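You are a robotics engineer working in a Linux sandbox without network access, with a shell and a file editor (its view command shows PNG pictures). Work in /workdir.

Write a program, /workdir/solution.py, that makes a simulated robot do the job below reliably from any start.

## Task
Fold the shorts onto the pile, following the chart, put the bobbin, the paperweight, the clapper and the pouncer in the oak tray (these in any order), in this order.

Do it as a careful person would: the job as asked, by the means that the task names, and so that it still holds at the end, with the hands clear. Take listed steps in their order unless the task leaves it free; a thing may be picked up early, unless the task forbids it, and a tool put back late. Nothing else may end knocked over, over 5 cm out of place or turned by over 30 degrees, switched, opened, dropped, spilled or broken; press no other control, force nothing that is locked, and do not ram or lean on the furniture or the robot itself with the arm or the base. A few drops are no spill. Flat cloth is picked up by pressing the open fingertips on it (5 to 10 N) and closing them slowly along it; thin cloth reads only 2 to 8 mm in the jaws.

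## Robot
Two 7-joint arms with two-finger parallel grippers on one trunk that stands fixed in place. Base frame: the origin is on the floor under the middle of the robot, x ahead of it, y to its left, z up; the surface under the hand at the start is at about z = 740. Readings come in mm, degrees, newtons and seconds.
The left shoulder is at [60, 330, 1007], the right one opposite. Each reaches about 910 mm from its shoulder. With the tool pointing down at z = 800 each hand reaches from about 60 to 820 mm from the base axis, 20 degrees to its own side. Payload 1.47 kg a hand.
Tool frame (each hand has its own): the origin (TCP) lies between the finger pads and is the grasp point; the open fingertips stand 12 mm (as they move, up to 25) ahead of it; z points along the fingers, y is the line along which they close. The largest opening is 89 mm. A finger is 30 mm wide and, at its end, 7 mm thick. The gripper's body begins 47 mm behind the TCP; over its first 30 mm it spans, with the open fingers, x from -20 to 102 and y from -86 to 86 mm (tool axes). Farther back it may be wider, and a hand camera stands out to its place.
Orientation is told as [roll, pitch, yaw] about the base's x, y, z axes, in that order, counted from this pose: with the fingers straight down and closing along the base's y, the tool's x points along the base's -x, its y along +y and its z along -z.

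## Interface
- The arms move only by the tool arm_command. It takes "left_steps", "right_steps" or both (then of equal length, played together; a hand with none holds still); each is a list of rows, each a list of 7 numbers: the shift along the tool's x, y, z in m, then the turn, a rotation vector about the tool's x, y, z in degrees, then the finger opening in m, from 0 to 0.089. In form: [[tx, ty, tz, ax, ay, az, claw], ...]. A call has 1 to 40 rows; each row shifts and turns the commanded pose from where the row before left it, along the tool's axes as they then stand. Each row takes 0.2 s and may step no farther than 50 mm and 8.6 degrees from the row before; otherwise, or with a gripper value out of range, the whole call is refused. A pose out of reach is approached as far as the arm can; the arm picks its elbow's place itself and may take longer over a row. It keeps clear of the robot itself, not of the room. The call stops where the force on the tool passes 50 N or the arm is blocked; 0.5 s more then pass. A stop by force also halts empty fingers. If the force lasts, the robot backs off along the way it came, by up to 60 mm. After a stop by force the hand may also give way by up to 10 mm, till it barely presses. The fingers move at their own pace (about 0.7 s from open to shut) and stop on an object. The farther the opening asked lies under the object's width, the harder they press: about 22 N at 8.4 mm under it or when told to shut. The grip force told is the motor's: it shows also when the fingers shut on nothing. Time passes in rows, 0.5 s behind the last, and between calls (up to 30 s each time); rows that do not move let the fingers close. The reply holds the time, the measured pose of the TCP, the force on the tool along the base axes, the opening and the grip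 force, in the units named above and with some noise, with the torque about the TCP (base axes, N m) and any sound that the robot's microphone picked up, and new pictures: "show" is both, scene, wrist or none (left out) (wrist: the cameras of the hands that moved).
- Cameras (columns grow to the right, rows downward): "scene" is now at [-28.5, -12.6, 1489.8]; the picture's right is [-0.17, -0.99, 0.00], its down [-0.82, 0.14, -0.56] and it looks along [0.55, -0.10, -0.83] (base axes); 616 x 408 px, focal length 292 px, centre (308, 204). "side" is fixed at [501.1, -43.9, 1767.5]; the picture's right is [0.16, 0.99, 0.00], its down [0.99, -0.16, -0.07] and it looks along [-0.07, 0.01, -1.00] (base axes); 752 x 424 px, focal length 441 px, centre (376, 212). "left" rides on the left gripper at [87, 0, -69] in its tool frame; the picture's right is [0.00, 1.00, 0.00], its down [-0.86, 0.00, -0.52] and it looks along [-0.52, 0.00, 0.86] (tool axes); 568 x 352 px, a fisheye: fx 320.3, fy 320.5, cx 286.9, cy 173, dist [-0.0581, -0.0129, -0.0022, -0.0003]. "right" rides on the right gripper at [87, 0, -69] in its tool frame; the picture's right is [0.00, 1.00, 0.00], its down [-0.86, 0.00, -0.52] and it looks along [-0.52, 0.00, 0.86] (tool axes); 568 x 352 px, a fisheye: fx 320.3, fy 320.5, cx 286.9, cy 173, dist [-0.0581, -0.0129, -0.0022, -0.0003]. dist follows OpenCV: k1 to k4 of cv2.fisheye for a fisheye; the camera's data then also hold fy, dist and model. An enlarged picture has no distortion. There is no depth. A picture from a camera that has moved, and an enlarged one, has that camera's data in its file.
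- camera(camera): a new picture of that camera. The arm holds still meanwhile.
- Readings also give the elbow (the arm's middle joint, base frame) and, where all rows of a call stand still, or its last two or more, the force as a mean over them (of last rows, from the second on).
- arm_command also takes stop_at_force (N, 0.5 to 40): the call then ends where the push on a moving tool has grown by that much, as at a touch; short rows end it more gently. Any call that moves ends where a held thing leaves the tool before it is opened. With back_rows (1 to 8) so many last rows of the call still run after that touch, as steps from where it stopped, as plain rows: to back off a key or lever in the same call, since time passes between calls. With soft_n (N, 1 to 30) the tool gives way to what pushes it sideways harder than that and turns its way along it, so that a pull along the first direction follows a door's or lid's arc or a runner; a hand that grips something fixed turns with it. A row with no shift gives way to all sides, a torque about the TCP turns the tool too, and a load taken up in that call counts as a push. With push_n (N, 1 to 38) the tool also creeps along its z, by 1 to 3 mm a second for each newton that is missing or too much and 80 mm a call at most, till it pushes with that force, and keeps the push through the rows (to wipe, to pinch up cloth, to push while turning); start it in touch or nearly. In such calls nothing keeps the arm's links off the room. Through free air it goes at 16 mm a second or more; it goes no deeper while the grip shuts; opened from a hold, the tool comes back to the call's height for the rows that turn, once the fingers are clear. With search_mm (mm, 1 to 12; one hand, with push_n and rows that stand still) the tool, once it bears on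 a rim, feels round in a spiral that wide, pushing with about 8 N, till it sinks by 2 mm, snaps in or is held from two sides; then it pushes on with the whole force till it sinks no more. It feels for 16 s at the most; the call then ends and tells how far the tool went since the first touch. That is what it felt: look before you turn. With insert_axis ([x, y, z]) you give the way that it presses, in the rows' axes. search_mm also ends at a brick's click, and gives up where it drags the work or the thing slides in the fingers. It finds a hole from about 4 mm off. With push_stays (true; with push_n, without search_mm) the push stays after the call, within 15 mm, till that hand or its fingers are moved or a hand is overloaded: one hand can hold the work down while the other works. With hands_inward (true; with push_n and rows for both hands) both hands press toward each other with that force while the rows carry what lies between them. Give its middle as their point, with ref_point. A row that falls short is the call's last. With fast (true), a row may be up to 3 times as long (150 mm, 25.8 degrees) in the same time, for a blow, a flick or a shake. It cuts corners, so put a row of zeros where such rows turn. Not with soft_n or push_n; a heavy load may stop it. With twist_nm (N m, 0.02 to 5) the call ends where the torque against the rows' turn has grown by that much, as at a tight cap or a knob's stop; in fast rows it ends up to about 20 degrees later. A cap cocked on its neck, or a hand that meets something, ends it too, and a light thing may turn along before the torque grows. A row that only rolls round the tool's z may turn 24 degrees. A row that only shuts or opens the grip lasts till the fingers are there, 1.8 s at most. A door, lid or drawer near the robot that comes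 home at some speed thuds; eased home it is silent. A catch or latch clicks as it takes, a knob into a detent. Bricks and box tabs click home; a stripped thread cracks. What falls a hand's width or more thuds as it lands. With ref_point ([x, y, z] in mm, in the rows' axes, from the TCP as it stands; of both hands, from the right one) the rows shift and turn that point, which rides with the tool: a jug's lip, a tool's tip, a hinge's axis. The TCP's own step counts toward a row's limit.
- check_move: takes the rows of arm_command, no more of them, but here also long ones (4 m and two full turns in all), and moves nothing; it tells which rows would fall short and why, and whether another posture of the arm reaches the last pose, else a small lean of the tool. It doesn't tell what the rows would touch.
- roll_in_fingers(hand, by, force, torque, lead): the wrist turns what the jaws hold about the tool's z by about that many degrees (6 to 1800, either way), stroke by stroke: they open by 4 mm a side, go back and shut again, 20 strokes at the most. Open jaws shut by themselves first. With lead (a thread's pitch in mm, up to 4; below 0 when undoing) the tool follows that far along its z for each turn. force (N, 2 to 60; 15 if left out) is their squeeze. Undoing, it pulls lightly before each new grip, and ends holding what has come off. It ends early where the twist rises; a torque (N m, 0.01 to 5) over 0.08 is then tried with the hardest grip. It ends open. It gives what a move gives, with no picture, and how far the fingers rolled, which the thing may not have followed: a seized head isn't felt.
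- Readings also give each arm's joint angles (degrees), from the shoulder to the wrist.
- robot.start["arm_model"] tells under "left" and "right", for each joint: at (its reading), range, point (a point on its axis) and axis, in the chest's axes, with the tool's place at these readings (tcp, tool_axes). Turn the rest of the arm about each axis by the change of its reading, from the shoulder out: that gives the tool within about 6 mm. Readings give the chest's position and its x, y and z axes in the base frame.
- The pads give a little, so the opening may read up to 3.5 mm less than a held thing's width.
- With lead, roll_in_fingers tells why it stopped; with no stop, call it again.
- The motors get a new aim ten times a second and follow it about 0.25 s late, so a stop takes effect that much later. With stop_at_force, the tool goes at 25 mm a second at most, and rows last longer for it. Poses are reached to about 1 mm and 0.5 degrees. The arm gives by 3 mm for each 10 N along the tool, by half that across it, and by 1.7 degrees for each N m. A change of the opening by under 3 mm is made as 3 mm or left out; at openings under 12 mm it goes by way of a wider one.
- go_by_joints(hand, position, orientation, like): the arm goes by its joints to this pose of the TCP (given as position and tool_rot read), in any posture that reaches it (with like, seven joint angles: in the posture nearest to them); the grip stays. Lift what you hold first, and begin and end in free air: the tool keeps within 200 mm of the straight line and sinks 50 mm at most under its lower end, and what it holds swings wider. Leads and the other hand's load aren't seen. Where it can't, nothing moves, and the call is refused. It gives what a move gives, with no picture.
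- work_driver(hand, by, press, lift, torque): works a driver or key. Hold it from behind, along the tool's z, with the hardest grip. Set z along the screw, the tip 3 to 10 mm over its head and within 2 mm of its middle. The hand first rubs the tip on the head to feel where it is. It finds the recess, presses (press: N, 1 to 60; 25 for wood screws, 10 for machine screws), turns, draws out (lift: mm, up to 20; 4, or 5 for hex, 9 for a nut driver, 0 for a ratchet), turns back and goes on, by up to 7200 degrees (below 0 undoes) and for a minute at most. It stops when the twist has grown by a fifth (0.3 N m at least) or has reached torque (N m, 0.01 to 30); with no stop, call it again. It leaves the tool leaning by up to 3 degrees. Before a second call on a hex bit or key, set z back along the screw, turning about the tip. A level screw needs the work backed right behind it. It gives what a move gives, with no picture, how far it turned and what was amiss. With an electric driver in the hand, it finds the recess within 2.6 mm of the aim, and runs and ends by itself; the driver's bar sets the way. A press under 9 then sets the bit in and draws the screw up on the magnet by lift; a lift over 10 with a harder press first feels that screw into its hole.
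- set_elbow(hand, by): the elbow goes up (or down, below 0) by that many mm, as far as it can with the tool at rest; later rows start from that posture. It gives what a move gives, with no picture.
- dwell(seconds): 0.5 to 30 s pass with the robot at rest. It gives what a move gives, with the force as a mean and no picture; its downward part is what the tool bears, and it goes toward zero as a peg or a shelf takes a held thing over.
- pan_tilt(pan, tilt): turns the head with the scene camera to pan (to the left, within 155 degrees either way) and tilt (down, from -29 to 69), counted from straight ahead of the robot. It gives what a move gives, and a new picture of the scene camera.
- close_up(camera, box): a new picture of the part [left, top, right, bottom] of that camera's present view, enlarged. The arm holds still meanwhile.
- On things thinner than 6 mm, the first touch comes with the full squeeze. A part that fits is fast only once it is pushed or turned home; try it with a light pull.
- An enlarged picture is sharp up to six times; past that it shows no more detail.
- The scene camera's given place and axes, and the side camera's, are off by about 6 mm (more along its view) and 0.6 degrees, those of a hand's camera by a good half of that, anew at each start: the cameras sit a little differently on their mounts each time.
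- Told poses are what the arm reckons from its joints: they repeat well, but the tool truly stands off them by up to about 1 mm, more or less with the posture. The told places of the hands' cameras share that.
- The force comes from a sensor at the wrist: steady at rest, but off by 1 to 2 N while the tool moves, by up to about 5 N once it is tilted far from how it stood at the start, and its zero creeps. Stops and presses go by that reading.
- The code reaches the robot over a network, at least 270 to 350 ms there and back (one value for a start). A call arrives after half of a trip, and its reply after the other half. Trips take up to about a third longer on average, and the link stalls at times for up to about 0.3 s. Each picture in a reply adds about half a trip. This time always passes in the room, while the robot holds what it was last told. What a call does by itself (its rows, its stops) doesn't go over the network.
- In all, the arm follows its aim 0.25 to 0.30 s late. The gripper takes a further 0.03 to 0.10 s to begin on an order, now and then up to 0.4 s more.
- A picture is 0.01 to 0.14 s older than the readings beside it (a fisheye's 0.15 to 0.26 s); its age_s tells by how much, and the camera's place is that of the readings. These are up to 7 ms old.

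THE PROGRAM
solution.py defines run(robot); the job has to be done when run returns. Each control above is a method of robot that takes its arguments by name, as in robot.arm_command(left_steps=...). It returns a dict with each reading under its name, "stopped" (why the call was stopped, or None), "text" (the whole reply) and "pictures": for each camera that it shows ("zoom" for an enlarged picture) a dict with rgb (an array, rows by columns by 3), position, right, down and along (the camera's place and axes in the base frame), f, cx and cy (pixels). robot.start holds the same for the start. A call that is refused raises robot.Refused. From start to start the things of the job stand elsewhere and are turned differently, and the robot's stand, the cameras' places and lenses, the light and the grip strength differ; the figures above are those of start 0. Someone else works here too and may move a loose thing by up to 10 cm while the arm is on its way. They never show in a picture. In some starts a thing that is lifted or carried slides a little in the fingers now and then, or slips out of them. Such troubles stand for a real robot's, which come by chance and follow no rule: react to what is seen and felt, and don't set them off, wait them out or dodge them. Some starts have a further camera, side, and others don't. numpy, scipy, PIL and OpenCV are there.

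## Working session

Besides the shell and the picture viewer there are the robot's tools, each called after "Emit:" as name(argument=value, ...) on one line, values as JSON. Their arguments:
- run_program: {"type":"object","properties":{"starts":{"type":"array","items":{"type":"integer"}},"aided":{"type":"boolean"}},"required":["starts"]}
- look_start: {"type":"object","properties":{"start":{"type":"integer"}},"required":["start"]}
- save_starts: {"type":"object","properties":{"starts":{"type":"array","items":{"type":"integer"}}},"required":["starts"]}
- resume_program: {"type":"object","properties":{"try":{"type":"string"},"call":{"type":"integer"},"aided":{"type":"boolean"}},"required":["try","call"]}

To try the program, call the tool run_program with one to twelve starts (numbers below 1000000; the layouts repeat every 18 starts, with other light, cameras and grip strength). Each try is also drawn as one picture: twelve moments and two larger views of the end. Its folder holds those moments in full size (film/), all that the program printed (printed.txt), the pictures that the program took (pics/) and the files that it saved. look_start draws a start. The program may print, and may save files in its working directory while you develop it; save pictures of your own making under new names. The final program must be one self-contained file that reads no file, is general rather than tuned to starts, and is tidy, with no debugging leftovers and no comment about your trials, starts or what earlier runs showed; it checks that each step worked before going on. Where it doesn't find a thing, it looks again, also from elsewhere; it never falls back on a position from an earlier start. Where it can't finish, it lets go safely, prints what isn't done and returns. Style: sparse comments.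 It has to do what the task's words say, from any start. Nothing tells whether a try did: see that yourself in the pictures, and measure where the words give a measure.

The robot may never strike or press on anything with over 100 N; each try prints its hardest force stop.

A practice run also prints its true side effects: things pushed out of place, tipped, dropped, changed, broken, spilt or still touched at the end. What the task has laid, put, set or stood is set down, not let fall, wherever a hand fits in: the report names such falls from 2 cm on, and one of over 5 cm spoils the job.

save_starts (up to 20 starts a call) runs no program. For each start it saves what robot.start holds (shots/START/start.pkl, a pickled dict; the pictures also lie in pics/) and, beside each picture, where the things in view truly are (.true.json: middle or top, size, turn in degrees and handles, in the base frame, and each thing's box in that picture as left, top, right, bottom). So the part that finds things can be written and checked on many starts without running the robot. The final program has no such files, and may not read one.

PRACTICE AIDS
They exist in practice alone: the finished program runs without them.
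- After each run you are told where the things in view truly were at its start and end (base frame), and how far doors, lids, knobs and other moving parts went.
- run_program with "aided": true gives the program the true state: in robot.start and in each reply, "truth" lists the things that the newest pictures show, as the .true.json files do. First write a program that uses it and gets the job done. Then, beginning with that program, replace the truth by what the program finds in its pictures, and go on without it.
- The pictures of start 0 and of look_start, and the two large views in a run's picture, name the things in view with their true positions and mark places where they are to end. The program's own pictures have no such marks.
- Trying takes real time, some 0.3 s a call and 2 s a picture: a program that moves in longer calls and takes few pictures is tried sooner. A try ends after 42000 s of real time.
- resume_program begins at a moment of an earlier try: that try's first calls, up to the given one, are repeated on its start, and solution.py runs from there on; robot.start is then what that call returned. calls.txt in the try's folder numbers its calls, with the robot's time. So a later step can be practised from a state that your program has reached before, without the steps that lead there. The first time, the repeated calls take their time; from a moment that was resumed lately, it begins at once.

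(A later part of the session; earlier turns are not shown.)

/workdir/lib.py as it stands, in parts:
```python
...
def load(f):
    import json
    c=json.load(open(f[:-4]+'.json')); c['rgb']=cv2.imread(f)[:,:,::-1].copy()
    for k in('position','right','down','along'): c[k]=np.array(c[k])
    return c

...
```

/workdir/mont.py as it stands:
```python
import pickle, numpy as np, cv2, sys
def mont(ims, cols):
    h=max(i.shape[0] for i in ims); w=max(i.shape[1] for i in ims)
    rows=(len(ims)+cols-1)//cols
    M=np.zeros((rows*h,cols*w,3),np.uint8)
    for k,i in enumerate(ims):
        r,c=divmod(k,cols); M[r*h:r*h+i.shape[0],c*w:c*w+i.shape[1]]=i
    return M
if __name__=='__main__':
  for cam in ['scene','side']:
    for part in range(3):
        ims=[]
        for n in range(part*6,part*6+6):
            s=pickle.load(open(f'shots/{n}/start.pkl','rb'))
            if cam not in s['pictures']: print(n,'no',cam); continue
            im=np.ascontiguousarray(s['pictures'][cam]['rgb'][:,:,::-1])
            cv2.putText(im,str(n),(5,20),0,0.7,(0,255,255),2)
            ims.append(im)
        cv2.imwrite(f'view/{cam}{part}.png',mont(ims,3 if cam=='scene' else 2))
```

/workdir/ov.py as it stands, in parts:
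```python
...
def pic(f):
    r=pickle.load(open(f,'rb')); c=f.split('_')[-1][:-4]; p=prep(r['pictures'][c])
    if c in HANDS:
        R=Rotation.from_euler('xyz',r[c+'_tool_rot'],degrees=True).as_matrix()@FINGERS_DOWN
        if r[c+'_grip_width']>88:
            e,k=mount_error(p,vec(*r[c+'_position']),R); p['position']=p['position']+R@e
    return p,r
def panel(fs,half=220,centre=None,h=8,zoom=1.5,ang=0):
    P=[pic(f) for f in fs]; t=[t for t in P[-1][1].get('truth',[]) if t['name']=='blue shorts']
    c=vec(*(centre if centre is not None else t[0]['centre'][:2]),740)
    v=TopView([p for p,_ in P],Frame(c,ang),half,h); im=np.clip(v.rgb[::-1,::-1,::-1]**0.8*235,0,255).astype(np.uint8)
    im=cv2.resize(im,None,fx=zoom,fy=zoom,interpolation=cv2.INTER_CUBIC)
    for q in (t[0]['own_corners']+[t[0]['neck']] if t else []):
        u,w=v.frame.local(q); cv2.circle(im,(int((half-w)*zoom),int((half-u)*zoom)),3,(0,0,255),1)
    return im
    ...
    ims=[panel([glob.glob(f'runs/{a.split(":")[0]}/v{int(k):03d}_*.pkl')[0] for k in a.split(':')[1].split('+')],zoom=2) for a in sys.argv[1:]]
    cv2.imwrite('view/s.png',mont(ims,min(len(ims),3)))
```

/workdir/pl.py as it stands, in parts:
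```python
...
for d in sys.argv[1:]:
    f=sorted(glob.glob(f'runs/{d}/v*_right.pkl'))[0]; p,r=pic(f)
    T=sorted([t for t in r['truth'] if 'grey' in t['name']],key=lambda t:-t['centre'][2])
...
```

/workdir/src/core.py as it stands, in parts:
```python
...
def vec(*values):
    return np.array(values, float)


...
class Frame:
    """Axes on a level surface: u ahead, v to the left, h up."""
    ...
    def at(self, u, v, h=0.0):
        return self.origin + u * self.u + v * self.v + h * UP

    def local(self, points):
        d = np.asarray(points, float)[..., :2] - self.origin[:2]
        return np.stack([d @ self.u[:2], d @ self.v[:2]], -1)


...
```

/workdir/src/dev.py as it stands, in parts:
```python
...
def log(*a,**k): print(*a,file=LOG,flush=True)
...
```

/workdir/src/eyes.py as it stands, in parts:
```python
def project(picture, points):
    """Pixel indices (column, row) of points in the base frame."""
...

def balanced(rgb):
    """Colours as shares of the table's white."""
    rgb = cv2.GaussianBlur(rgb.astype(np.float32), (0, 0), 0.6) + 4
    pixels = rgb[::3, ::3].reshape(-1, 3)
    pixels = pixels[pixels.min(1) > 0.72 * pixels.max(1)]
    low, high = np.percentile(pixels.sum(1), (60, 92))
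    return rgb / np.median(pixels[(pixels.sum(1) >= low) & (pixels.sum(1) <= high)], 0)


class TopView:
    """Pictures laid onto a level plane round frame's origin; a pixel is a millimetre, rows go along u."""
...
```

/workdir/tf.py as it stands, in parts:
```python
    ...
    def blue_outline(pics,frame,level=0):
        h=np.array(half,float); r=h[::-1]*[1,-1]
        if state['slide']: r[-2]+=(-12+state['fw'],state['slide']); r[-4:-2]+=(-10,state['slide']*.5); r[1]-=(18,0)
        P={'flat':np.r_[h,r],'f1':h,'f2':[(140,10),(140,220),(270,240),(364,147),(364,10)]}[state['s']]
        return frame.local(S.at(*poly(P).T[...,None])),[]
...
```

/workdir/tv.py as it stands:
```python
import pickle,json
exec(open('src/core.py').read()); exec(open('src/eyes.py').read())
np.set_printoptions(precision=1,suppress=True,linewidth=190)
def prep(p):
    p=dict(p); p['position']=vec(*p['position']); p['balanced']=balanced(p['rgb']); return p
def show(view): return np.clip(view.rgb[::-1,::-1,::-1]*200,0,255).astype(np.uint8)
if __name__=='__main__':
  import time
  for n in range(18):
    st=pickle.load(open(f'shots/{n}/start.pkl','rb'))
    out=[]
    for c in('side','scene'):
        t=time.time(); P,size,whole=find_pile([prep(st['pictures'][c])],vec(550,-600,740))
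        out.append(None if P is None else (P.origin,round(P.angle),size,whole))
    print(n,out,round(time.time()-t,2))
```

Emit:
run_program(starts=[1,3,5,7,0,17,4,9,6,12], aided=true)

```text
start 1: the program ran to its end; ended at 237 s after 125 calls; force stops 0; side effects: none; picture: runs/014_start1/film.png
truly, at the start (base frame, mm): blue shorts middle [434.0, -250.0, 743.0], its own corners (two of the hem, then the upper outer ends) [[253.0, -10.0, 748.0], [253.0, -490.0, 748.0], [617.0, -398.0, 748.0], [616.0, -105.0, 752.0]], the middle of its top edge [617.0, -250.0, 742.0], 100% lying open; bobbin middle [446.0, 242.0, 760.0], turned -55.0 degrees; hem tray top [539.0, 93.0, 744.0], turned -95.0 degrees; paperweight middle [258.0, 30.0, 758.0], turned -90.0 degrees; clapper middle [298.0, 309.0, 756.0], turned 156.0 degrees; pouncer middle [391.0, 156.0, 753.0], turned -107.0 degrees; oak tray middle [539.0, 93.0, 752.0], turned -95.0 degrees; folding chart middle [767.0, -268.0, 873.0], turned -78.0 degrees
truly, at the end (base frame, mm): blue shorts middle [452.0, -644.0, 782.0], its own corners (two of the hem, then the upper outer ends) [[516.0, -749.0, 772.0], [541.0, -751.0, 784.0], [561.0, -654.0, 772.0], [566.0, -672.0, 787.0]], the middle of its top edge [536.0, -532.0, 791.0], 30% lying open; bobbin middle [505.0, 150.0, 764.0], turned -47.0 degrees; hem tray top [539.0, 94.0, 744.0], turned -95.0 degrees; paperweight middle [540.0, 100.0, 762.0], turned -37.0 degrees; clapper middle [534.0, 42.0, 760.0], turned 175.0 degrees; pouncer middle [577.0, 145.0, 757.0], turned -95.0 degrees; folded grey shorts middle [472.0, -652.0, 763.0], turned -73.0 degrees; folded grey shorts middle [464.0, -644.0, 747.0], turned -76.0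 degrees; oak tray middle [539.0, 94.0, 752.0], turned -95.0 degrees; folding chart middle [767.0, -268.0, 873.0], turned -78.0 degrees
laid [-116. -127.] [101. 119.]

start 3: the program ran to its end; ended at 242 s after 125 calls; force stops 0; side effects: none; picture: runs/014_start3/film.png
truly, at the start (base frame, mm): blue shorts middle [434.0, -250.0, 743.0], its own corners (two of the hem, then the upper outer ends) [[253.0, -10.0, 748.0], [253.0, -490.0, 748.0], [617.0, -398.0, 748.0], [616.0, -105.0, 752.0]], the middle of its top edge [617.0, -250.0, 742.0], 100% lying open; bobbin middle [378.0, 143.0, 760.0], turned 88.0 degrees; hem tray top [540.0, 141.0, 744.0], turned -84.0 degrees; paperweight middle [282.0, 30.0, 758.0], turned 72.0 degrees; clapper middle [318.0, 250.0, 756.0], turned 100.0 degrees; pouncer middle [386.0, 30.0, 753.0], turned -114.0 degrees; oak tray middle [540.0, 141.0, 752.0], turned -84.0 degrees; folding chart middle [747.0, -139.0, 873.0], turned -89.0 degrees
truly, at the end (base frame, mm): blue shorts middle [401.0, -650.0, 782.0], its own corners (two of the hem, then the upper outer ends) [[433.0, -771.0, 772.0], [441.0, -784.0, 781.0], [500.0, -701.0, 772.0], [482.0, -731.0, 780.0]], the middle of its top edge [523.0, -595.0, 792.0], 30% lying open; bobbin middle [494.0, 188.0, 764.0], turned 124.0 degrees; hem tray top [540.0, 141.0, 744.0], turned -84.0 degrees; paperweight middle [539.0, 147.0, 762.0], turned 128.0 degrees; clapper middle [405.0, 287.0, 756.0], turned 95.0 degrees; pouncer middle [568.0, 198.0, 757.0], turned -84.0 degrees; folded grey shorts middle [415.0, -662.0, 763.0], turned -99.0 degrees; oak tray middle [540.0, 141.0, 752.0], turned -84.0 degrees; folded grey shorts middle [413.0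, -652.0, 747.0], turned -101.0 degrees
laid [-117. -123.] [103. 115.]

start 5: the program ran to its end; ended at 255 s after 127 calls; force stops 0; side effects: none; picture: runs/014_start5/film.png
truly, at the start (base frame, mm): blue shorts middle [434.0, -200.0, 743.0], its own corners (two of the hem, then the upper outer ends) [[253.0, 40.0, 748.0], [253.0, -440.0, 748.0], [617.0, -348.0, 748.0], [616.0, -55.0, 752.0]], the middle of its top edge [617.0, -200.0, 742.0], 100% lying open; bobbin middle [433.0, 58.0, 760.0], turned 95.0 degrees; hem tray top [587.0, 152.0, 744.0], turned -102.0 degrees; paperweight middle [354.0, 246.0, 758.0], turned -18.0 degrees; clapper middle [276.0, 143.0, 756.0], turned -56.0 degrees; pouncer middle [278.0, 247.0, 753.0], turned -2.0 degrees; oak tray middle [587.0, 152.0, 752.0], turned -102.0 degrees; folding chart middle [808.0, -287.0, 873.0], turned -89.0 degrees
truly, at the end (base frame, mm): blue shorts middle [513.0, -535.0, 782.0], its own corners (two of the hem, then the upper outer ends) [[560.0, -646.0, 773.0], [563.0, -666.0, 786.0], [623.0, -578.0, 772.0], [610.0, -602.0, 788.0]], the middle of its top edge [628.0, -459.0, 790.0], 31% lying open; bobbin middle [560.0, 210.0, 764.0], turned 119.0 degrees; hem tray top [587.0, 152.0, 744.0], turned -102.0 degrees; paperweight middle [589.0, 158.0, 762.0], turned -14.0 degrees; clapper middle [576.0, 101.0, 760.0], turned -12.0 degrees; pouncer middle [631.0, 198.0, 757.0], turned 78.0 degrees; folded grey shorts middle [535.0, -554.0, 763.0], turned -87.0 degrees; folded grey shorts middle [531.0, -555.0, 747.0], turned -89.0 degrees; oak tray middle [587.0, 152.0, 752.0], turned -102.0 degrees; folding chart middle [808.0, -287.0, 873.0], turned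 -89.0 degrees
laid [-122. -122.] [103. 126.]

start 7: the program ran to its end; ended at 237 s after 119 calls; force stops 0; side effects: none; picture: runs/014_start7/film.png
truly, at the start (base frame, mm): blue shorts middle [584.0, -250.0, 743.0], its own corners (two of the hem, then the upper outer ends) [[403.0, -10.0, 748.0], [403.0, -490.0, 748.0], [767.0, -397.0, 748.0], [766.0, -105.0, 752.0]], the middle of its top edge [767.0, -250.0, 742.0], 100% lying open; bobbin middle [444.0, 203.0, 760.0], turned -3.0 degrees; hem tray top [727.0, 127.0, 744.0], turned -64.0 degrees; paperweight middle [532.0, 128.0, 758.0], turned -161.0 degrees; clapper middle [434.0, 72.0, 756.0], turned 127.0 degrees; pouncer middle [544.0, 266.0, 753.0], turned 119.0 degrees
truly, at the end (base frame, mm): blue shorts middle [587.0, -647.0, 782.0], its own corners (two of the hem, then the upper outer ends) [[621.0, -758.0, 772.0], [617.0, -783.0, 782.0], [675.0, -717.0, 774.0], [667.0, -732.0, 790.0]], the middle of its top edge [715.0, -598.0, 788.0], 30% lying open; bobbin middle [670.0, 157.0, 764.0], turned 41.0 degrees; hem tray top [727.0, 127.0, 744.0], turned -64.0 degrees; paperweight middle [724.0, 133.0, 762.0], turned -112.0 degrees; clapper middle [753.0, 82.0, 760.0], turned -154.0 degrees; pouncer middle [733.0, 191.0, 757.0], turned 116.0 degrees; folded grey shorts middle [615.0, -659.0, 763.0], turned -93.0 degrees; folded grey shorts middle [611.0, -655.0, 747.0], turned -96.0 degrees
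laid [-137. -132.] [104. 122.]

start 0: the program ran to its end; ended at 248 s after 127 calls; force stops 0; side effects: none; picture: runs/014_start0/film.png
truly, at the start (base frame, mm): blue shorts middle [484.0, -200.0, 743.0], its own corners (two of the hem, then the upper outer ends) [[303.0, 40.0, 748.0], [303.0, -440.0, 748.0], [667.0, -348.0, 748.0], [666.0, -55.0, 752.0]], the middle of its top edge [667.0, -200.0, 742.0], 100% lying open; bobbin middle [323.0, 106.0, 760.0], turned 94.0 degrees; hem tray top [582.0, 120.0, 744.0], turned -99.0 degrees; paperweight middle [443.0, 154.0, 758.0], turned 97.0 degrees; clapper middle [441.0, 274.0, 756.0], turned -105.0 degrees; pouncer middle [415.0, 81.0, 753.0], turned -82.0 degrees; folding chart middle [827.0, -134.0, 873.0], turned -99.0 degrees; oak tray middle [582.0, 120.0, 752.0], turned -99.0 degrees; folded grey shorts middle [497.0, -600.0, 763.0], turned -100.0 degrees; folded grey shorts middle [496.0, -588.0, 747.0], turned -102.0 degrees
truly, at the end (base frame, mm): blue shorts middle [480.0, -580.0, 782.0], its own corners (two of the hem, then the upper outer ends) [[498.0, -700.0, 772.0], [508.0, -719.0, 783.0], [581.0, -635.0, 772.0], [570.0, -656.0, 789.0]], the middle of its top edge [605.0, -519.0, 791.0], 30% lying open; bobbin middle [551.0, 177.0, 764.0], turned 125.0 degrees; hem tray top [582.0, 121.0, 744.0], turned -98.0 degrees; paperweight middle [442.0, 189.0, 758.0], turned 96.0 degrees; clapper middle [574.0, 72.0, 760.0], turned 171.0 degrees; pouncer middle [623.0, 170.0, 757.0], turned -98.0 degrees; folded grey shorts middle [497.0, -600.0, 763.0], turned -100.0 degrees; folded grey shorts middle [496.0, -588.0, 747.0], turned -102.0 degrees; oak tray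 middle [582.0, 121.0, 752.0], turned -98.0 degrees
laid [-119. -122.] [ 99. 125.]
# 92 stopped in row 3 (left hand): the held thing left the tool; the commanded pose is now the measured one []

start 17: the program ran to its end; ended at 248 s after 122 calls; force stops 0; side effects: none; picture: runs/014_start17/film.png
truly, at the start (base frame, mm): blue shorts middle [584.0, -250.0, 743.0], its own corners (two of the hem, then the upper outer ends) [[403.0, -10.0, 748.0], [403.0, -490.0, 748.0], [767.0, -397.0, 748.0], [766.0, -105.0, 752.0]], the middle of its top edge [767.0, -250.0, 742.0], 100% lying open; bobbin middle [580.0, 242.0, 760.0], turned -87.0 degrees; hem tray top [799.0, 97.0, 744.0], turned -89.0 degrees; paperweight middle [536.0, 143.0, 758.0], turned -105.0 degrees; clapper middle [420.0, 171.0, 756.0], turned -97.0 degrees; pouncer middle [505.0, 46.0, 753.0], turned 131.0 degrees
truly, at the end (base frame, mm): blue shorts middle [691.0, -640.0, 784.0], its own corners (two of the hem, then the upper outer ends) [[776.0, -725.0, 774.0], [749.0, -777.0, 762.0], [815.0, -645.0, 771.0], [723.0, -702.0, 815.0]], the middle of its top edge [735.0, -620.0, 829.0], 29% lying open; bobbin middle [758.0, 148.0, 764.0], turned -77.0 degrees; hem tray top [798.0, 97.0, 744.0], turned -89.0 degrees; paperweight middle [797.0, 104.0, 762.0], turned -82.0 degrees; clapper middle [799.0, 46.0, 760.0], turned 1.0 degrees; pouncer middle [830.0, 153.0, 757.0], turned 91.0 degrees; folded grey shorts middle [705.0, -643.0, 763.0], turned -88.0 degrees; folded grey shorts middle [702.0, -643.0, 747.0], turned -91.0 degrees
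laid [-102. -133.] [108. 109.]
# 63 stopped in row 3 (left hand): the arm was blocked (forearm on something outside); the commanded pose is now the measured one []

start 4: the program ran to its end; ended at 235 s after 119 calls; force stops 0; side effects: none; picture: runs/014_start4/film.png
truly, at the start (base frame, mm): blue shorts middle [584.0, -250.0, 743.0], its own corners (two of the hem, then the upper outer ends) [[403.0, -10.0, 748.0], [403.0, -490.0, 748.0], [767.0, -397.0, 748.0], [766.0, -105.0, 752.0]], the middle of its top edge [767.0, -250.0, 742.0], 100% lying open; bobbin middle [463.0, 47.0, 760.0], turned -86.0 degrees; hem tray top [742.0, 126.0, 744.0], turned -79.0 degrees; paperweight middle [511.0, 117.0, 758.0], turned 116.0 degrees; clapper middle [550.0, 228.0, 756.0], turned -106.0 degrees; pouncer middle [555.0, 22.0, 753.0], turned -65.0 degrees
truly, at the end (base frame, mm): blue shorts middle [703.0, -648.0, 783.0], its own corners (two of the hem, then the upper outer ends) [[706.0, -741.0, 772.0], [707.0, -784.0, 775.0], [770.0, -742.0, 774.0], [786.0, -742.0, 786.0]], the middle of its top edge [847.0, -627.0, 774.0], 31% lying open; bobbin middle [695.0, 172.0, 764.0], turned -41.0 degrees; hem tray top [742.0, 127.0, 744.0], turned -79.0 degrees; paperweight middle [740.0, 133.0, 762.0], turned 152.0 degrees; clapper middle [753.0, 76.0, 760.0], turned -168.0 degrees; pouncer middle [763.0, 187.0, 757.0], turned -79.0 degrees; folded grey shorts middle [706.0, -669.0, 763.0], turned -120.0 degrees
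# 45 None ['right hand out of reach, approached as far as the arm can']
# 47 None ['right hand out of reach, approached as far as the arm can']
laid [-105. -105.] [119. 118.]

start 9: the program ran to its end; ended at 243 s after 119 calls; force stops 0; side effects: none; picture: runs/014_start9/film.png
truly, at the start (base frame, mm): blue shorts middle [584.0, -250.0, 743.0], its own corners (two of the hem, then the upper outer ends) [[403.0, -10.0, 748.0], [403.0, -490.0, 748.0], [767.0, -397.0, 748.0], [766.0, -105.0, 752.0]], the middle of its top edge [767.0, -250.0, 742.0], 100% lying open; bobbin middle [615.0, 217.0, 760.0], turned 84.0 degrees; hem tray top [758.0, 95.0, 744.0], turned -101.0 degrees; paperweight middle [543.0, 128.0, 758.0], turned -93.0 degrees; clapper middle [431.0, 162.0, 756.0], turned 104.0 degrees; pouncer middle [498.0, 23.0, 753.0], turned -18.0 degrees
truly, at the end (base frame, mm): blue shorts middle [655.0, -612.0, 775.0], its own corners (two of the hem, then the upper outer ends) [[692.0, -739.0, 775.0], [738.0, -434.0, 747.0], [713.0, -452.0, 757.0], [730.0, -718.0, 774.0]], the middle of its top edge [729.0, -580.0, 778.0], 40% lying open; bobbin middle [731.0, 154.0, 764.0], turned 84.0 degrees; hem tray top [759.0, 96.0, 744.0], turned -101.0 degrees; paperweight middle [760.0, 102.0, 762.0], turned -80.0 degrees; clapper middle [749.0, 45.0, 760.0], turned 169.0 degrees; pouncer middle [799.0, 144.0, 757.0], turned 79.0 degrees; folded grey shorts middle [624.0, -669.0, 763.0], turned -62.0 degrees; folded grey shorts middle [608.0, -655.0, 747.0], turned -65.0 degrees
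laid [-117. -101.] [193. 146.]

start 6: the program ran to its end; ended at 244 s after 127 calls; force stops 0; side effects: none; picture: runs/014_start6/film.png
truly, at the start (base frame, mm): blue shorts middle [484.0, -100.0, 743.0], its own corners (two of the hem, then the upper outer ends) [[303.0, 140.0, 748.0], [303.0, -340.0, 748.0], [667.0, -248.0, 748.0], [666.0, 45.0, 752.0]], the middle of its top edge [667.0, -100.0, 742.0], 100% lying open; bobbin middle [385.0, 346.0, 760.0], turned -13.0 degrees; hem tray top [636.0, 224.0, 744.0], turned 13.0 degrees; paperweight middle [486.0, 402.0, 758.0], turned -41.0 degrees; clapper middle [315.0, 399.0, 756.0], turned 79.0 degrees; pouncer middle [443.0, 270.0, 753.0], turned 169.0 degrees; oak tray middle [636.0, 224.0, 752.0], turned 13.0 degrees
truly, at the end (base frame, mm): blue shorts middle [484.0, -495.0, 781.0], its own corners (two of the hem, then the upper outer ends) [[514.0, -578.0, 771.0], [557.0, -608.0, 775.0], [600.0, -532.0, 771.0], [606.0, -524.0, 787.0]], the middle of its top edge [595.0, -388.0, 784.0], 32% lying open; bobbin middle [574.0, 242.0, 764.0], turned -2.0 degrees; hem tray top [636.0, 224.0, 744.0], turned 13.0 degrees; paperweight middle [629.0, 254.0, 762.0], turned -37.0 degrees; clapper middle [643.0, 192.0, 760.0], turned 12.0 degrees; pouncer middle [681.0, 266.0, 757.0], turned 103.0 degrees; folded grey shorts middle [490.0, -506.0, 763.0], turned -81.0 degrees; folded grey shorts middle [487.0, -503.0, 747.0], turned -84.0 degrees; oak tray middle [636.0, 224.0, 752.0], turned 13.0 degrees
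laid [-107. -115.] [125. 116.]

start 12: the program ran to its end; ended at 231 s after 123 calls; force stops 0; side effects: none; picture: runs/014_start12/film.png
truly, at the start (base frame, mm): blue shorts middle [484.0, -150.0, 743.0], its own corners (two of the hem, then the upper outer ends) [[303.0, 90.0, 748.0], [303.0, -390.0, 748.0], [667.0, -298.0, 748.0], [666.0, -5.0, 752.0]], the middle of its top edge [667.0, -150.0, 742.0], 100% lying open; bobbin middle [428.0, 168.0, 760.0], turned 57.0 degrees; hem tray top [564.0, 184.0, 744.0], turned -85.0 degrees; paperweight middle [383.0, 360.0, 758.0], turned 8.0 degrees; clapper middle [322.0, 243.0, 756.0], turned -81.0 degrees; pouncer middle [571.0, 337.0, 753.0], turned 71.0 degrees; oak tray middle [564.0, 184.0, 752.0], turned -85.0 degrees
truly, at the end (base frame, mm): blue shorts middle [564.0, -544.0, 782.0], its own corners (two of the hem, then the upper outer ends) [[566.0, -662.0, 772.0], [598.0, -663.0, 769.0], [650.0, -620.0, 772.0], [655.0, -626.0, 787.0]], the middle of its top edge [706.0, -496.0, 789.0], 31% lying open; bobbin middle [520.0, 233.0, 764.0], turned 85.0 degrees; hem tray top [564.0, 185.0, 744.0], turned -85.0 degrees; paperweight middle [563.0, 190.0, 762.0], turned 8.0 degrees; clapper middle [568.0, 133.0, 760.0], turned 5.0 degrees; pouncer middle [593.0, 242.0, 757.0], turned 95.0 degrees; folded grey shorts middle [568.0, -551.0, 763.0], turned -105.0 degrees; folded grey shorts middle [570.0, -535.0, 747.0], turned -107.0 degrees; oak tray middle [564.0, 185.0, 752.0], turned -85.0 degrees
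laid [-113. -107.] [128. 118.]
```

```bash
cd /workdir; cat > fin.py <<'E'
import sys,glob,re
from ov import *
# final top views: python3 fin.py RUN n n n
run=sys.argv[1]; ims=[]
for n in sys.argv[2:]:
    d=f'runs/{run}_start{n}'; L=open(d+'/log.txt').read().split('\n')
    i=max(k for k,l in enumerate(L) if l.startswith('laid')); k=[l for l in L[:i] if ' right truth' in l][-1]; k=int(k.split()[0][1:])
    T=sorted([t for t in pickle.load(open(sorted(glob.glob(d+'/v*_right.pkl'))[0],'rb'))['truth'] if 'grey' in t['name']],key=lambda t:-t['centre'][2])[0]
    p,r=pic(f'{d}/v{k:03d}_right.pkl'); t=[t for t in r['truth'] if t['name']=='blue shorts'][0]
    U=Frame(vec(*T['centre'][:2],740),T['yaw']+90); v=TopView([p],U,160,42)
    im=np.clip(v.rgb[::-1,::-1,::-1]**0.75*300,0,255).astype(np.uint8).copy()
    cv2.rectangle(im,(160-121,160-110),(160+121,160+110),(0,0,255),1)
    c=U.local(t['own_corners']+[t['neck']])
    for u,w in c: cv2.circle(im,(int(160-w),int(160-u)),3,(0,255,255),1)
    cv2.putText(im,f"{n} z{t['top_z']:.0f}",(3,14),0,0.5,(0,0,200),1); ims.append(im)
    pts=blue_outline([p],U,38)[0]; print(n,pts.min(0),pts.max(0),np.ptp(pts,axis=0),'mid',U.local(t['centre']).round(),t['top_z'],c.round().astype(int).tolist())
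cv2.imwrite('view/s.png',mont(ims,5))
E
python3 fin.py 014 1 3 5 7 0 17 4 9 6 12; for n in 1 3 5 7 0 17 4 9 6 12; do echo $n $(grep -E "^(slid|fold1|fold2)" runs/014_start$n/log.txt | sed 's/array//g' | cut -c1-150) maxey $(grep " l p=" runs/014_start$n/log.txt | grep -o "ey=[-0-9]*" | cut -c4- | sort -n | tail -1); done
```

```text
1 [-118. -125.] [101. 110.] [219. 235.] mid [-17.  13.] 807.0 [[14, -106], [37, -115], [85, -28], [84, -47], [96, 96]]
3 [-117. -121.] [104. 119.] [221. 240.] mid [-16.  10.] 814.0 [[35, -105], [45, -116], [90, -25], [77, -58], [96, 83]]
5 [-127. -115.] [103. 137.] [230. 252.] mid [-21.  20.] 814.0 [[20, -93], [22, -113], [87, -29], [72, -52], [98, 90]]
7 [-136. -128.] [104. 125.] [240. 253.] mid [-29.  11.] 808.0 [[11, -99], [8, -124], [63, -55], [56, -70], [97, 66]]
0 [-121. -119.] [ 98. 129.] [219. 248.] mid [-20.  17.] 806.0 [[18, -98], [31, -115], [89, -20], [82, -42], [92, 99]]
17 [-103. -128.] [109. 115.] [212. 243.] mid [-14.   3.] 829.0 [[68, -84], [39, -135], [110, -6], [16, -60], [31, 22]]
4 [-109. -103.] [115. 120.] [224. 223.] mid [-13.  17.] 807.0 [[36, -62], [58, -99], [92, -31], [106, -23], [101, 107]]
9 [-117.  -92.] [197. 152.] [314. 244.] mid [54. 36.] 813.0 [[27, -94], [211, 154], [180, 150], [71, -93], [134, 29]]
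6 [-108. -113.] [128. 120.] [236. 233.] mid [-4. 12.] 804.0 [[12, -75], [50, -111], [105, -43], [112, -36], [122, 100]]
12 [-114. -109.] [129. 118.] [243. 227.] mid [-6.  6.] 803.0 [[27, -108], [58, -100], [97, -45], [103, -50], [119, 89]]
1 slid [ 264.6 -306.5 740. ] [ 584.8 -389.8 740. ] fold1 [-4. 6.] [370. 245.] 68164 [([ -0., 245.]), ([ 2., 35.]), ([363.2, 148.2]), ([370., 6.])] fold2 [158. 7.] [364. 245.] [252.7 116.6] 41135 maxey 437
3 slid [ 261.6 -307.5 740. ] [ 585.7 -391.1 740. ] fold1 [-5. 6.] [372. 244.] 68433 [([ -0., 244.]), ([-4.1, 36. ]), ([364., 148.]), ([371., 6.])] fold2 [157. 9.] [365. 243.] [252.9 117.5] 41333 maxey 448
5 slid [ 243.9 -302.5 740. ] [ 601.8 -346. 740. ] fold1 [1. 4.] [372. 248.] 70443 [([ 3., 247.]), ([ 2., 29.]), ([371., 145.]), ([372., 4.])] fold2 [156. 6.] [365. 238.] [252.1 113.1] 41061 maxey 485
7 slid [ 401.1 -392. 740. ] [ 751.1 -397.9 740. ] fold1 [-3. 9.] [377. 241.] 68659 [([ -2., 241.]), ([ 1., 31.]), ([370., 153.]), ([377., 10.])] fold2 [156. 9.] [368. 239.] [252.7 114.8] 41766 maxey 476
0 slid [ 291.3 -334.8 740. ] [ 656.2 -347.7 740. ] fold1 [1. 7.] [373. 245.] 68116 [([ 4., 244.]), ([ 2., 33.]), ([366., 145.]), ([373., 7.])] fold2 [157. 8.] [366. 245.] [252.5 115. ] 40863 maxey 473
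17 slid [ 391.7 -392.9 740. ] [ 755.7 -396.2 740. ] fold1 [-1. 7.] [374. 247.] 68626 [([ 2., 247.]), ([-1., 33.]), ([373., 147.]), ([374., 7.])] fold2 [154. 8.] [367. 241.] [250.1 115.4] 41551 maxey 481
4 slid [ 384.6 -394. 740. ] [ 752.6 -396.9 740. ] fold1 [-4. 9.] [373. 249.] 68063 [([ -3. , 248.5]), ([-1., 34.]), ([365., 153.]), ([373., 9.])] fold2 [167. 11.] [366. 239.] [259.7 119. ] 39923 maxey 477
9 slid [ 393.2 -386.5 740. ] [ 753.2 -394.1 740. ] fold1 [-1. 13.] [374. 243.] 69568 [([ -0.5, 241. ]), ([ 1., 28.]), ([370., 153.]), ([374., 14.])] fold2 [170. 12.] [368. 242.] [262.7 120.1] 40210 maxey 480
6 slid [ 303.4 -241. 740. ] [ 658.4 -247.1 740. ] fold1 [1. 6.] [375. 250.] 69356 [([ 4., 250.]), ([ 1., 31.]), ([370., 152.]), ([375., 6.])] fold2 [169. 5.] [367. 244.] [262.4 114.4] 40989 maxey 390
12 slid [ 304.3 -286. 740. ] [ 657.2 -300.2 740. ] fold1 [-1. 5.] [374. 242.] 69297 [([ 3., 242.]), ([-1., 35.]), ([367., 149.]), ([374., 5.])] fold2 [168. 5.] [363. 242.] [260.8 116.3] 41153 maxey 402
```

View /workdir/view/s.png

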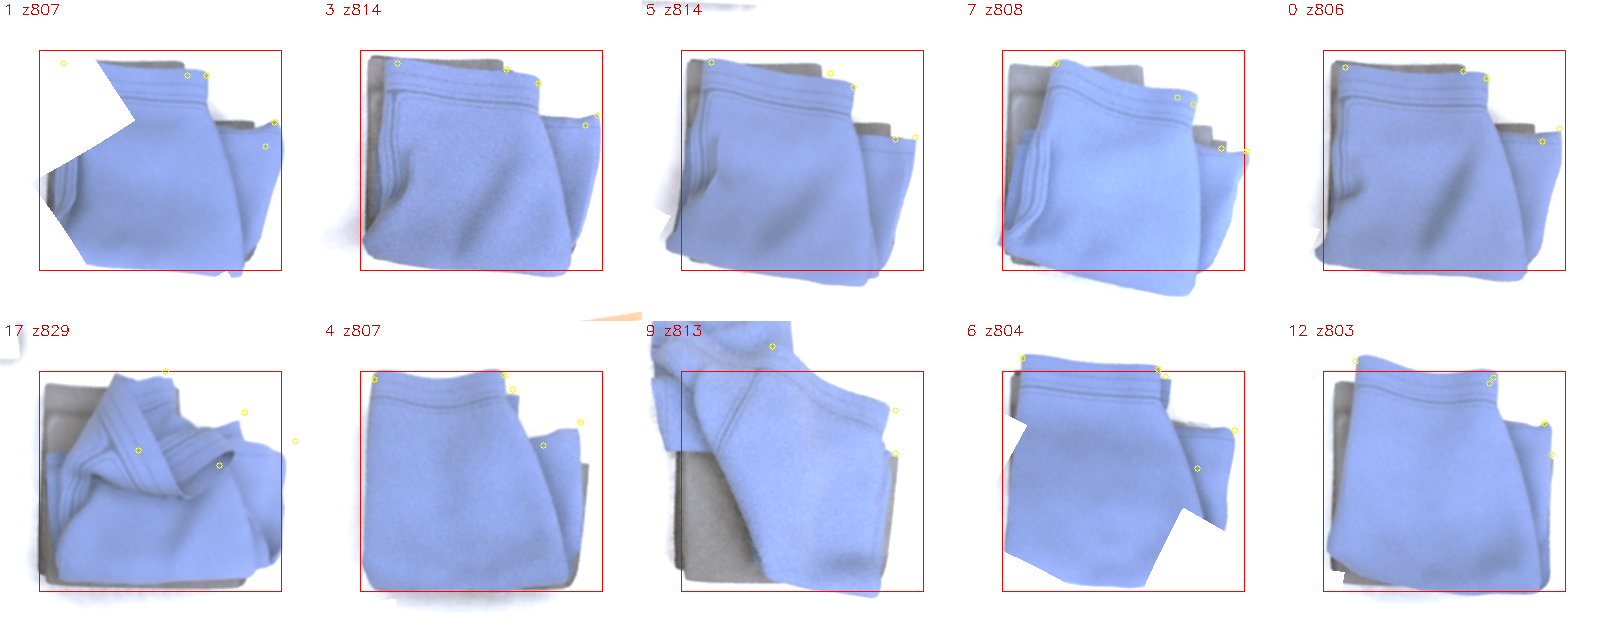

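```bash
cd /workdir; S() { sed 's/ rt=[0-9]*//; s/F=\[[^]]*\]//' | cut -c1-210; }; echo 9; grep -E "^#(3[89]|4[0-9]) " runs/014_start9/log.txt | S; echo 12;  grep -E "^#(4[3-9]) arm" runs/014_start12/log.txt | S; echo 17; grep -E "^#(5[7-9]|6[0-4]) [ag]" runs/014_start17/log.txt | S; echo 0; grep -E "^#(8[6-9]|9[0-2]) [ag]" runs/014_start0/log.txt | S; echo 4;  grep -E "^#(4[4-7]) arm" runs/014_start4/log.txt | sed 's/F=\[[^]]*\]//' | cut -c1-330
```

```text
9
#38 arm_c t=92.5 r p=[504,-180,950] r=[1,40,-161]  w=88.9 g=0.2 q=[0,-15,26,153,41,1,-31] ey=-306  
#39 right truth [665,-135,750] [[719,-16,759],[747,-8,753],[761,-105,765],[766,-102,747]] [766,-235,758] 771
#40 go_by t=95.5 r p=[581,-119,870] r=[0,0,-90]  w=88.9 g=0.0 q=[11,23,12,102,-6,54,-63] ey=-287  
#41 arm_c t=97.4 r p=[582,-119,769] r=[1,0,-90]  w=55.6 g=1.7 q=[12,33,10,106,-9,40,-60] ey=-277  
#42 arm_c t=100.3 r p=[607,-117,774] r=[0,0,-90]  w=9.6 g=26.9 q=[11,36,10,99,-9,44,-62] ey=-276  
#43 arm_c t=103.3 r p=[593,-118,1017] r=[0,0,-90]  w=8.8 g=24.7 q=[10,20,13,83,-5,77,-64] ey=-290  
#44 scene truth [596,-128,909] [[630,-38,863],[597,-26,824],[604,-81,803],[576,-83,805]] [589,-206,787] 1011
#45 arm_c t=109.4 r p=[758,-589,1029] r=[-15,16,115]  w=8.8 g=24.9 q=[-11,41,-16,55,13,61,36] ey=-391  
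#46 scene truth [745,-555,857] [[786,-691,885],[706,-414,747],[684,-434,748],[801,-667,831]] [776,-531,782] 1027
#47 arm_c t=113.3 r p=[643,-645,886] r=[-21,0,117]  w=8.8 g=25.0 q=[-27,35,-8,85,29,52,12] ey=-433  
#48 scene truth [708,-576,783] [[718,-699,771],[706,-414,747],[684,-436,753],[748,-658,741]] [786,-528,755] 879
#49 arm_c t=116.0 r p=[529,-705,810] r=[-30,0,117]  w=8.8 g=24.6 q=[-43,32,-3,103,45,44,-17] ey=-470  
12
#45 arm_c t=99.8 r p=[480,-34,769] r=[1,0,-91]  w=54.4 g=1.8 q=[29,25,6,118,-5,35,-49] ey=-240  
#46 arm_c t=102.6 r p=[504,-32,774] r=[0,0,-91]  w=6.1 g=20.9 q=[27,28,6,113,-4,38,-51] ey=-239  
#47 arm_c t=105.5 r p=[489,-33,1015] r=[0,0,-90]  w=5.8 g=20.9 q=[26,8,9,98,-1,73,-53] ey=-280  
#49 arm_c t=112.7 r p=[734,-590,1026] r=[-18,1,75]  w=5.8 g=20.0 q=[-8,40,-23,57,18,66,76] ey=-383  
17
#57 arm_c t=129.6 r p=[533,-722,1071] r=[0,0,-170]  w=88.8 g=0.0 q=[-31,32,-14,56,8,92,-53] ey=-445  
#59 go_by t=132.6 r p=[430,-420,1020] r=[0,0,170]  w=88.8 g=0.1 q=[-13,-19,0,127,0,71,-3] ey=-319  
#60 go_by t=134.8 l p=[532,178,969] r=[0,42,162]  w=43.9 g=0.0 q=[59,-16,-48,145,-56,6,43] ey=391  
#61 arm_c t=136.3 l p=[532,177,970] r=[0,42,162]  w=88.8 g=0.1 q=[58,-16,-47,145,-56,6,44] ey=390  
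#63 arm_c t=139.8 l p=[429,181,980] r=[0,26,157]  w=88.8 g=0.1 q=[61,-39,-37,151,-39,39,28] ey=481 stopped in row 3 (left hand): the arm was blocked (forearm on something outside); the commanded pose is now the
#64 go_by t=141.7 l p=[413,180,980] r=[0,24,157]  w=88.8 g=0.1 q=[22,-34,0,154,0,36,0] ey=376  
0
#87 arm_c t=178.0 l p=[444,153,895] r=[0,0,110]  w=88.4 g=0.0 q=[-65,39,98,130,-43,65,-11] ey=473  
#89 arm_c t=179.9 l p=[442,154,814] r=[0,0,110]  w=65.6 g=0.1 q=[-55,39,82,134,-52,53,-7] ey=459  
#90 arm_c t=182.7 l p=[444,154,778] r=[-1,0,110]  w=65.6 g=0.0 q=[-49,40,73,134,-57,48,-4] ey=451 stopped in row 1 (left hand): the force on the tool changed by as much as was asked; the commanded pose now lies
#91 arm_c t=184.9 l p=[444,152,783] r=[0,0,110]  w=0.0 g=15.7 q=[-50,40,74,134,-56,49,-5] ey=451  
#92 arm_c t=186.2 l p=[442,156,817] r=[0,0,110]  w=0.0 g=17.5 q=[-56,38,83,135,-50,52,-8] ey=457 stopped in row 3 (left hand): the held thing left the tool; the commanded pose is now the measured one 
4
#45 arm_c t=108.5 rt=1138 r p=[848,-720,1019] r=[-51,0,66]  w=6.8 g=22.1 q=[-22,72,-23,20,30,38,80] ey=-461  ['right hand out of reach, approached as far as the arm can: row 32 (row 32: the arm is stretched; short by 15.0 mm and 5.0 degrees)']
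#47 arm_c t=111.2 rt=1201 r p=[848,-726,1002] r=[-51,0,64]  w=6.8 g=22.2 q=[-22,72,-19,22,25,35,82] ey=-460  ['right hand out of reach, approached as far as the arm can: row 1 (row 1: the arm is stretched; short by 9.0 mm and 1.0 degrees)']
```

```bash
cd /workdir; python3 - <<'E'
import cv2,numpy as np,glob
from mont import mont
fs=sorted(glob.glob(f'runs/014_start9/v*_scene.png'))[1:4]
ims=[cv2.resize(cv2.imread(f),(400,248)) for f in fs]
ims+=[cv2.resize(cv2.imread(sorted(glob.glob(f'runs/014_start17/v*_scene.png'))[-2]),(400,248))]
fs=sorted(glob.glob(f'runs/014_start0/v*_left.png'))
ims+=[cv2.resize(cv2.imread(f),(400,248)) for f in fs[:12]]
cv2.imwrite('view/s.png',mont(ims,4)); print(fs)
E
```

```text
['runs/014_start0/v068_left.png', 'runs/014_start0/v070_left.png', 'runs/014_start0/v073_left.png', 'runs/014_start0/v075_left.png', 'runs/014_start0/v081_left.png', 'runs/014_start0/v086_left.png', 'runs/014_start0/v088_left.png', 'runs/014_start0/v094_left.png', 'runs/014_start0/v099_left.png', 'runs/014_start0/v101_left.png', 'runs/014_start0/v107_left.png', 'runs/014_start0/v112_left.png', 'runs/014_start0/v114_left.png', 'runs/014_start0/v120_left.png', 'runs/014_start0/v125_left.png']
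```

View /workdir/view/s.png

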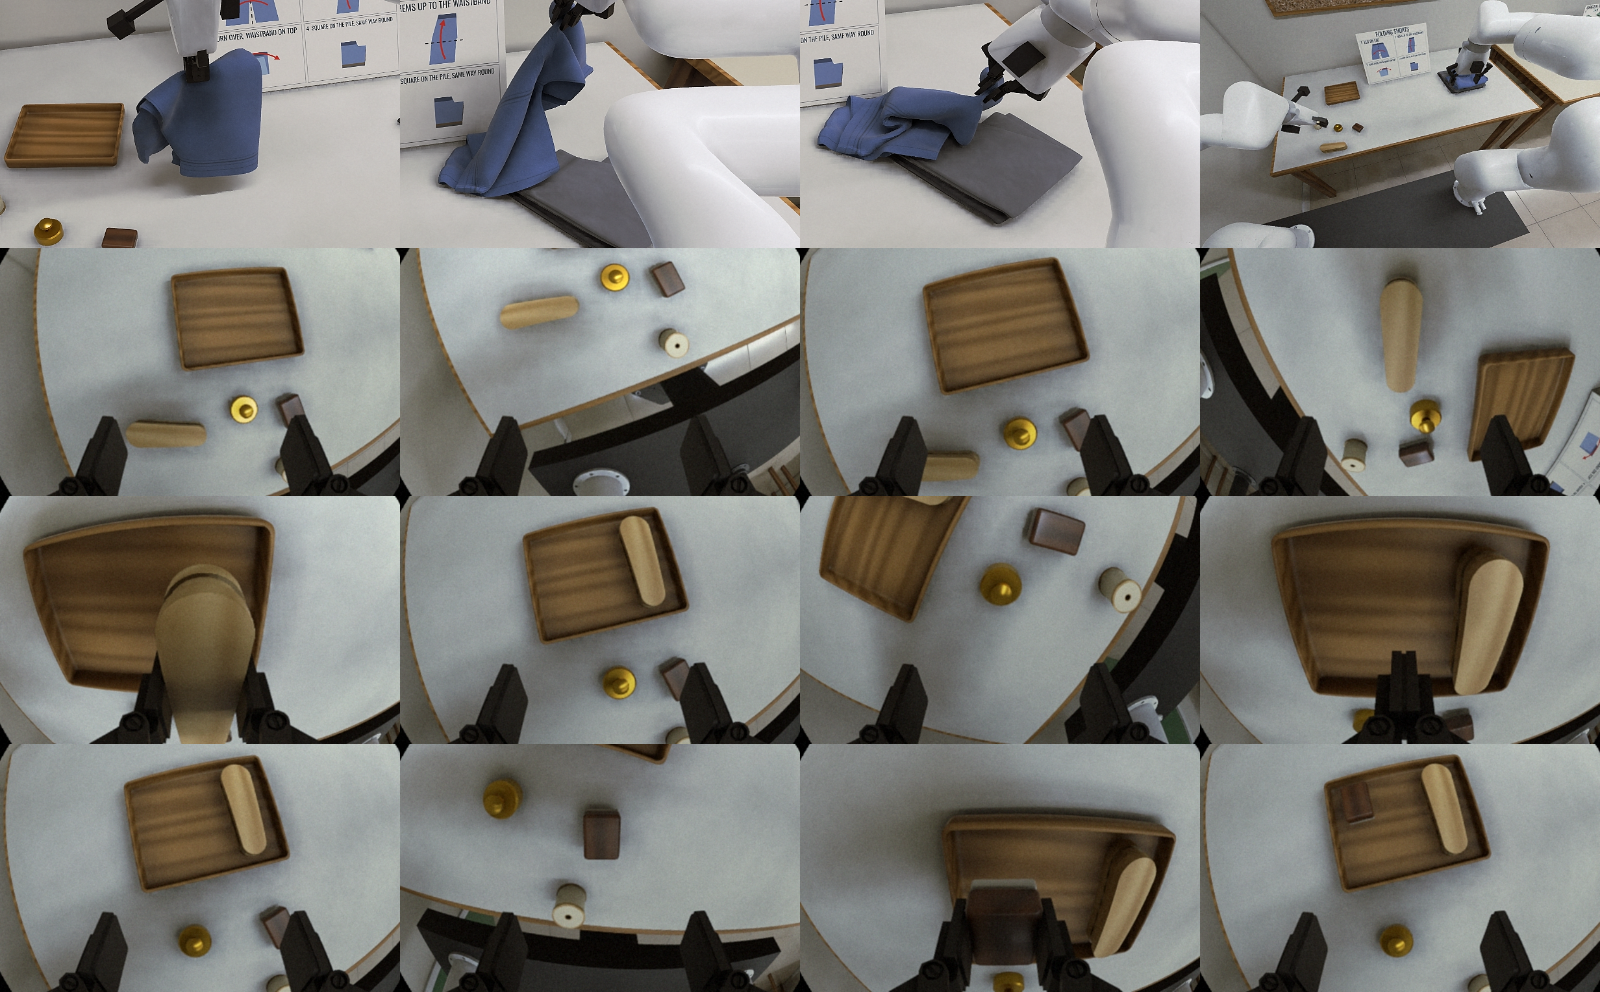

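```bash
cd /workdir; cat > cs.py <<'E'
import glob
from ov import *
S={}
for d in sorted(glob.glob('runs/014_start*')):
    for f in sorted(glob.glob(d+'/v*_left.pkl')):
        p,r=pic(f)
        if r['left_grip_width']<88: continue
        for t in r['truth']:
            k=t['name']
            if k not in('bobbin','paperweight','clapper','pouncer','oak tray'): continue
            h={'bobbin':20,'paperweight':-4,'clapper':16,'pouncer':13,'oak tray':-8}[k]
            a,b={'bobbin':(12,12),'paperweight':(14,14),'clapper':(45,13),'pouncer':(13,19),'oak tray':(80,60)}[k]
            if k=='oak tray' and any(np.hypot(*np.subtract(o['centre'],t['centre'])[:2])<90 for o in r['truth'] if o['name'] in('bobbin','paperweight','clapper','pouncer')): continue
            g=np.stack(np.meshgrid(np.linspace(-a,a,15),np.linspace(-b,b,15)),-1).reshape(-1,2)
            px=project(p,Frame(vec(*t['centre']),t['yaw']).at(g[:,:1],g[:,1:],h))
            if px[:,1].max()>205 or px.min()<2 or np.abs(px[:,0]-284).max()>250: continue
            c=p['balanced'][px[:,1].round().astype(int),px[:,0].round().astype(int)]
            F=np.c_[c.mean(1),np.log(c[:,0]/c[:,2]),np.log(c[:,0]/c[:,1])]
            S.setdefault(k,[]).append(np.percentile(F,(10,50,90),axis=0))
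np.set_printoptions(precision=2,suppress=True)
for k,v in S.items():
    v=np.array(v); print(k,len(v))
    for j,nm in enumerate(('light','warm','red')): print('   ',nm,'med range',np.percentile(v[:,1,j],(0,10,50,90,100)),'p10 min',v[:,0,j].min().round(2),'p90 max',v[:,2,j].max().round(2))
ims=[]
for n,i in((1,1),(3,3),(4,0),(6,3),(7,1),(12,0),(17,5),(9,-1),(5,-1),(6,-1)):
    f=sorted(glob.glob(f'runs/014_start{n}/v*_left.pkl'))[i]; p,r=pic(f); b=p['balanced']
    w=np.log(b[...,0]/b[...,2])
    ims.append(cv2.resize(np.vstack([np.clip(b[:,:,::-1]*200,0,255).astype(np.uint8),cv2.applyColorMap(np.clip((w+0.1)*400,0,255).astype(np.uint8),cv2.COLORMAP_JET)]),None,fx=0.56,fy=0.56,interpolation=cv2.INTER_AREA))
cv2.imwrite('view/s.png',mont(ims,5))
E
python3 cs.py
```

```text
oak tray 17
    light med range [0.43 0.45 0.47 0.49 0.51] p10 min 0.37 p90 max 0.58
    warm med range [0.58 0.63 0.7  0.76 0.8 ] p10 min 0.52 p90 max 0.85
    red med range [0.27 0.27 0.28 0.3  0.32] p10 min 0.25 p90 max 0.33
bobbin 40
    light med range [0.64 0.82 0.94 1.09 1.13] p10 min 0.55 p90 max 1.14
    warm med range [0.08 0.1  0.13 0.17 0.19] p10 min 0.08 p90 max 0.34
    red med range [0.02 0.03 0.04 0.05 0.07] p10 min 0.01 p90 max 0.13
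paperweight 58
    light med range [0.26 0.31 0.36 0.47 0.92] p10 min 0.21 p90 max 1.21
    warm med range [1.27 1.48 1.62 1.82 2.06] p10 min 0.73 p90 max 2.46
    red med range [0.2  0.28 0.32 0.37 0.44] p10 min 0.05 p90 max 0.55
clapper 50
    light med range [0.61 0.71 0.75 0.78 0.93] p10 min 0.53 p90 max 0.99
    warm med range [0.27 0.44 0.51 0.56 0.57] p10 min 0.22 p90 max 0.67
    red med range [0.09 0.15 0.18 0.2  0.2 ] p10 min 0.07 p90 max 0.25
pouncer 48
    light med range [0.25 0.27 0.3  0.44 0.64] p10 min 0.2 p90 max 0.85
    warm med range [0.07 0.25 0.65 0.82 0.87] p10 min -0.05 p90 max 0.94
    red med range [0.09 0.17 0.35 0.41 0.44] p10 min 0.03 p90 max 0.48
```

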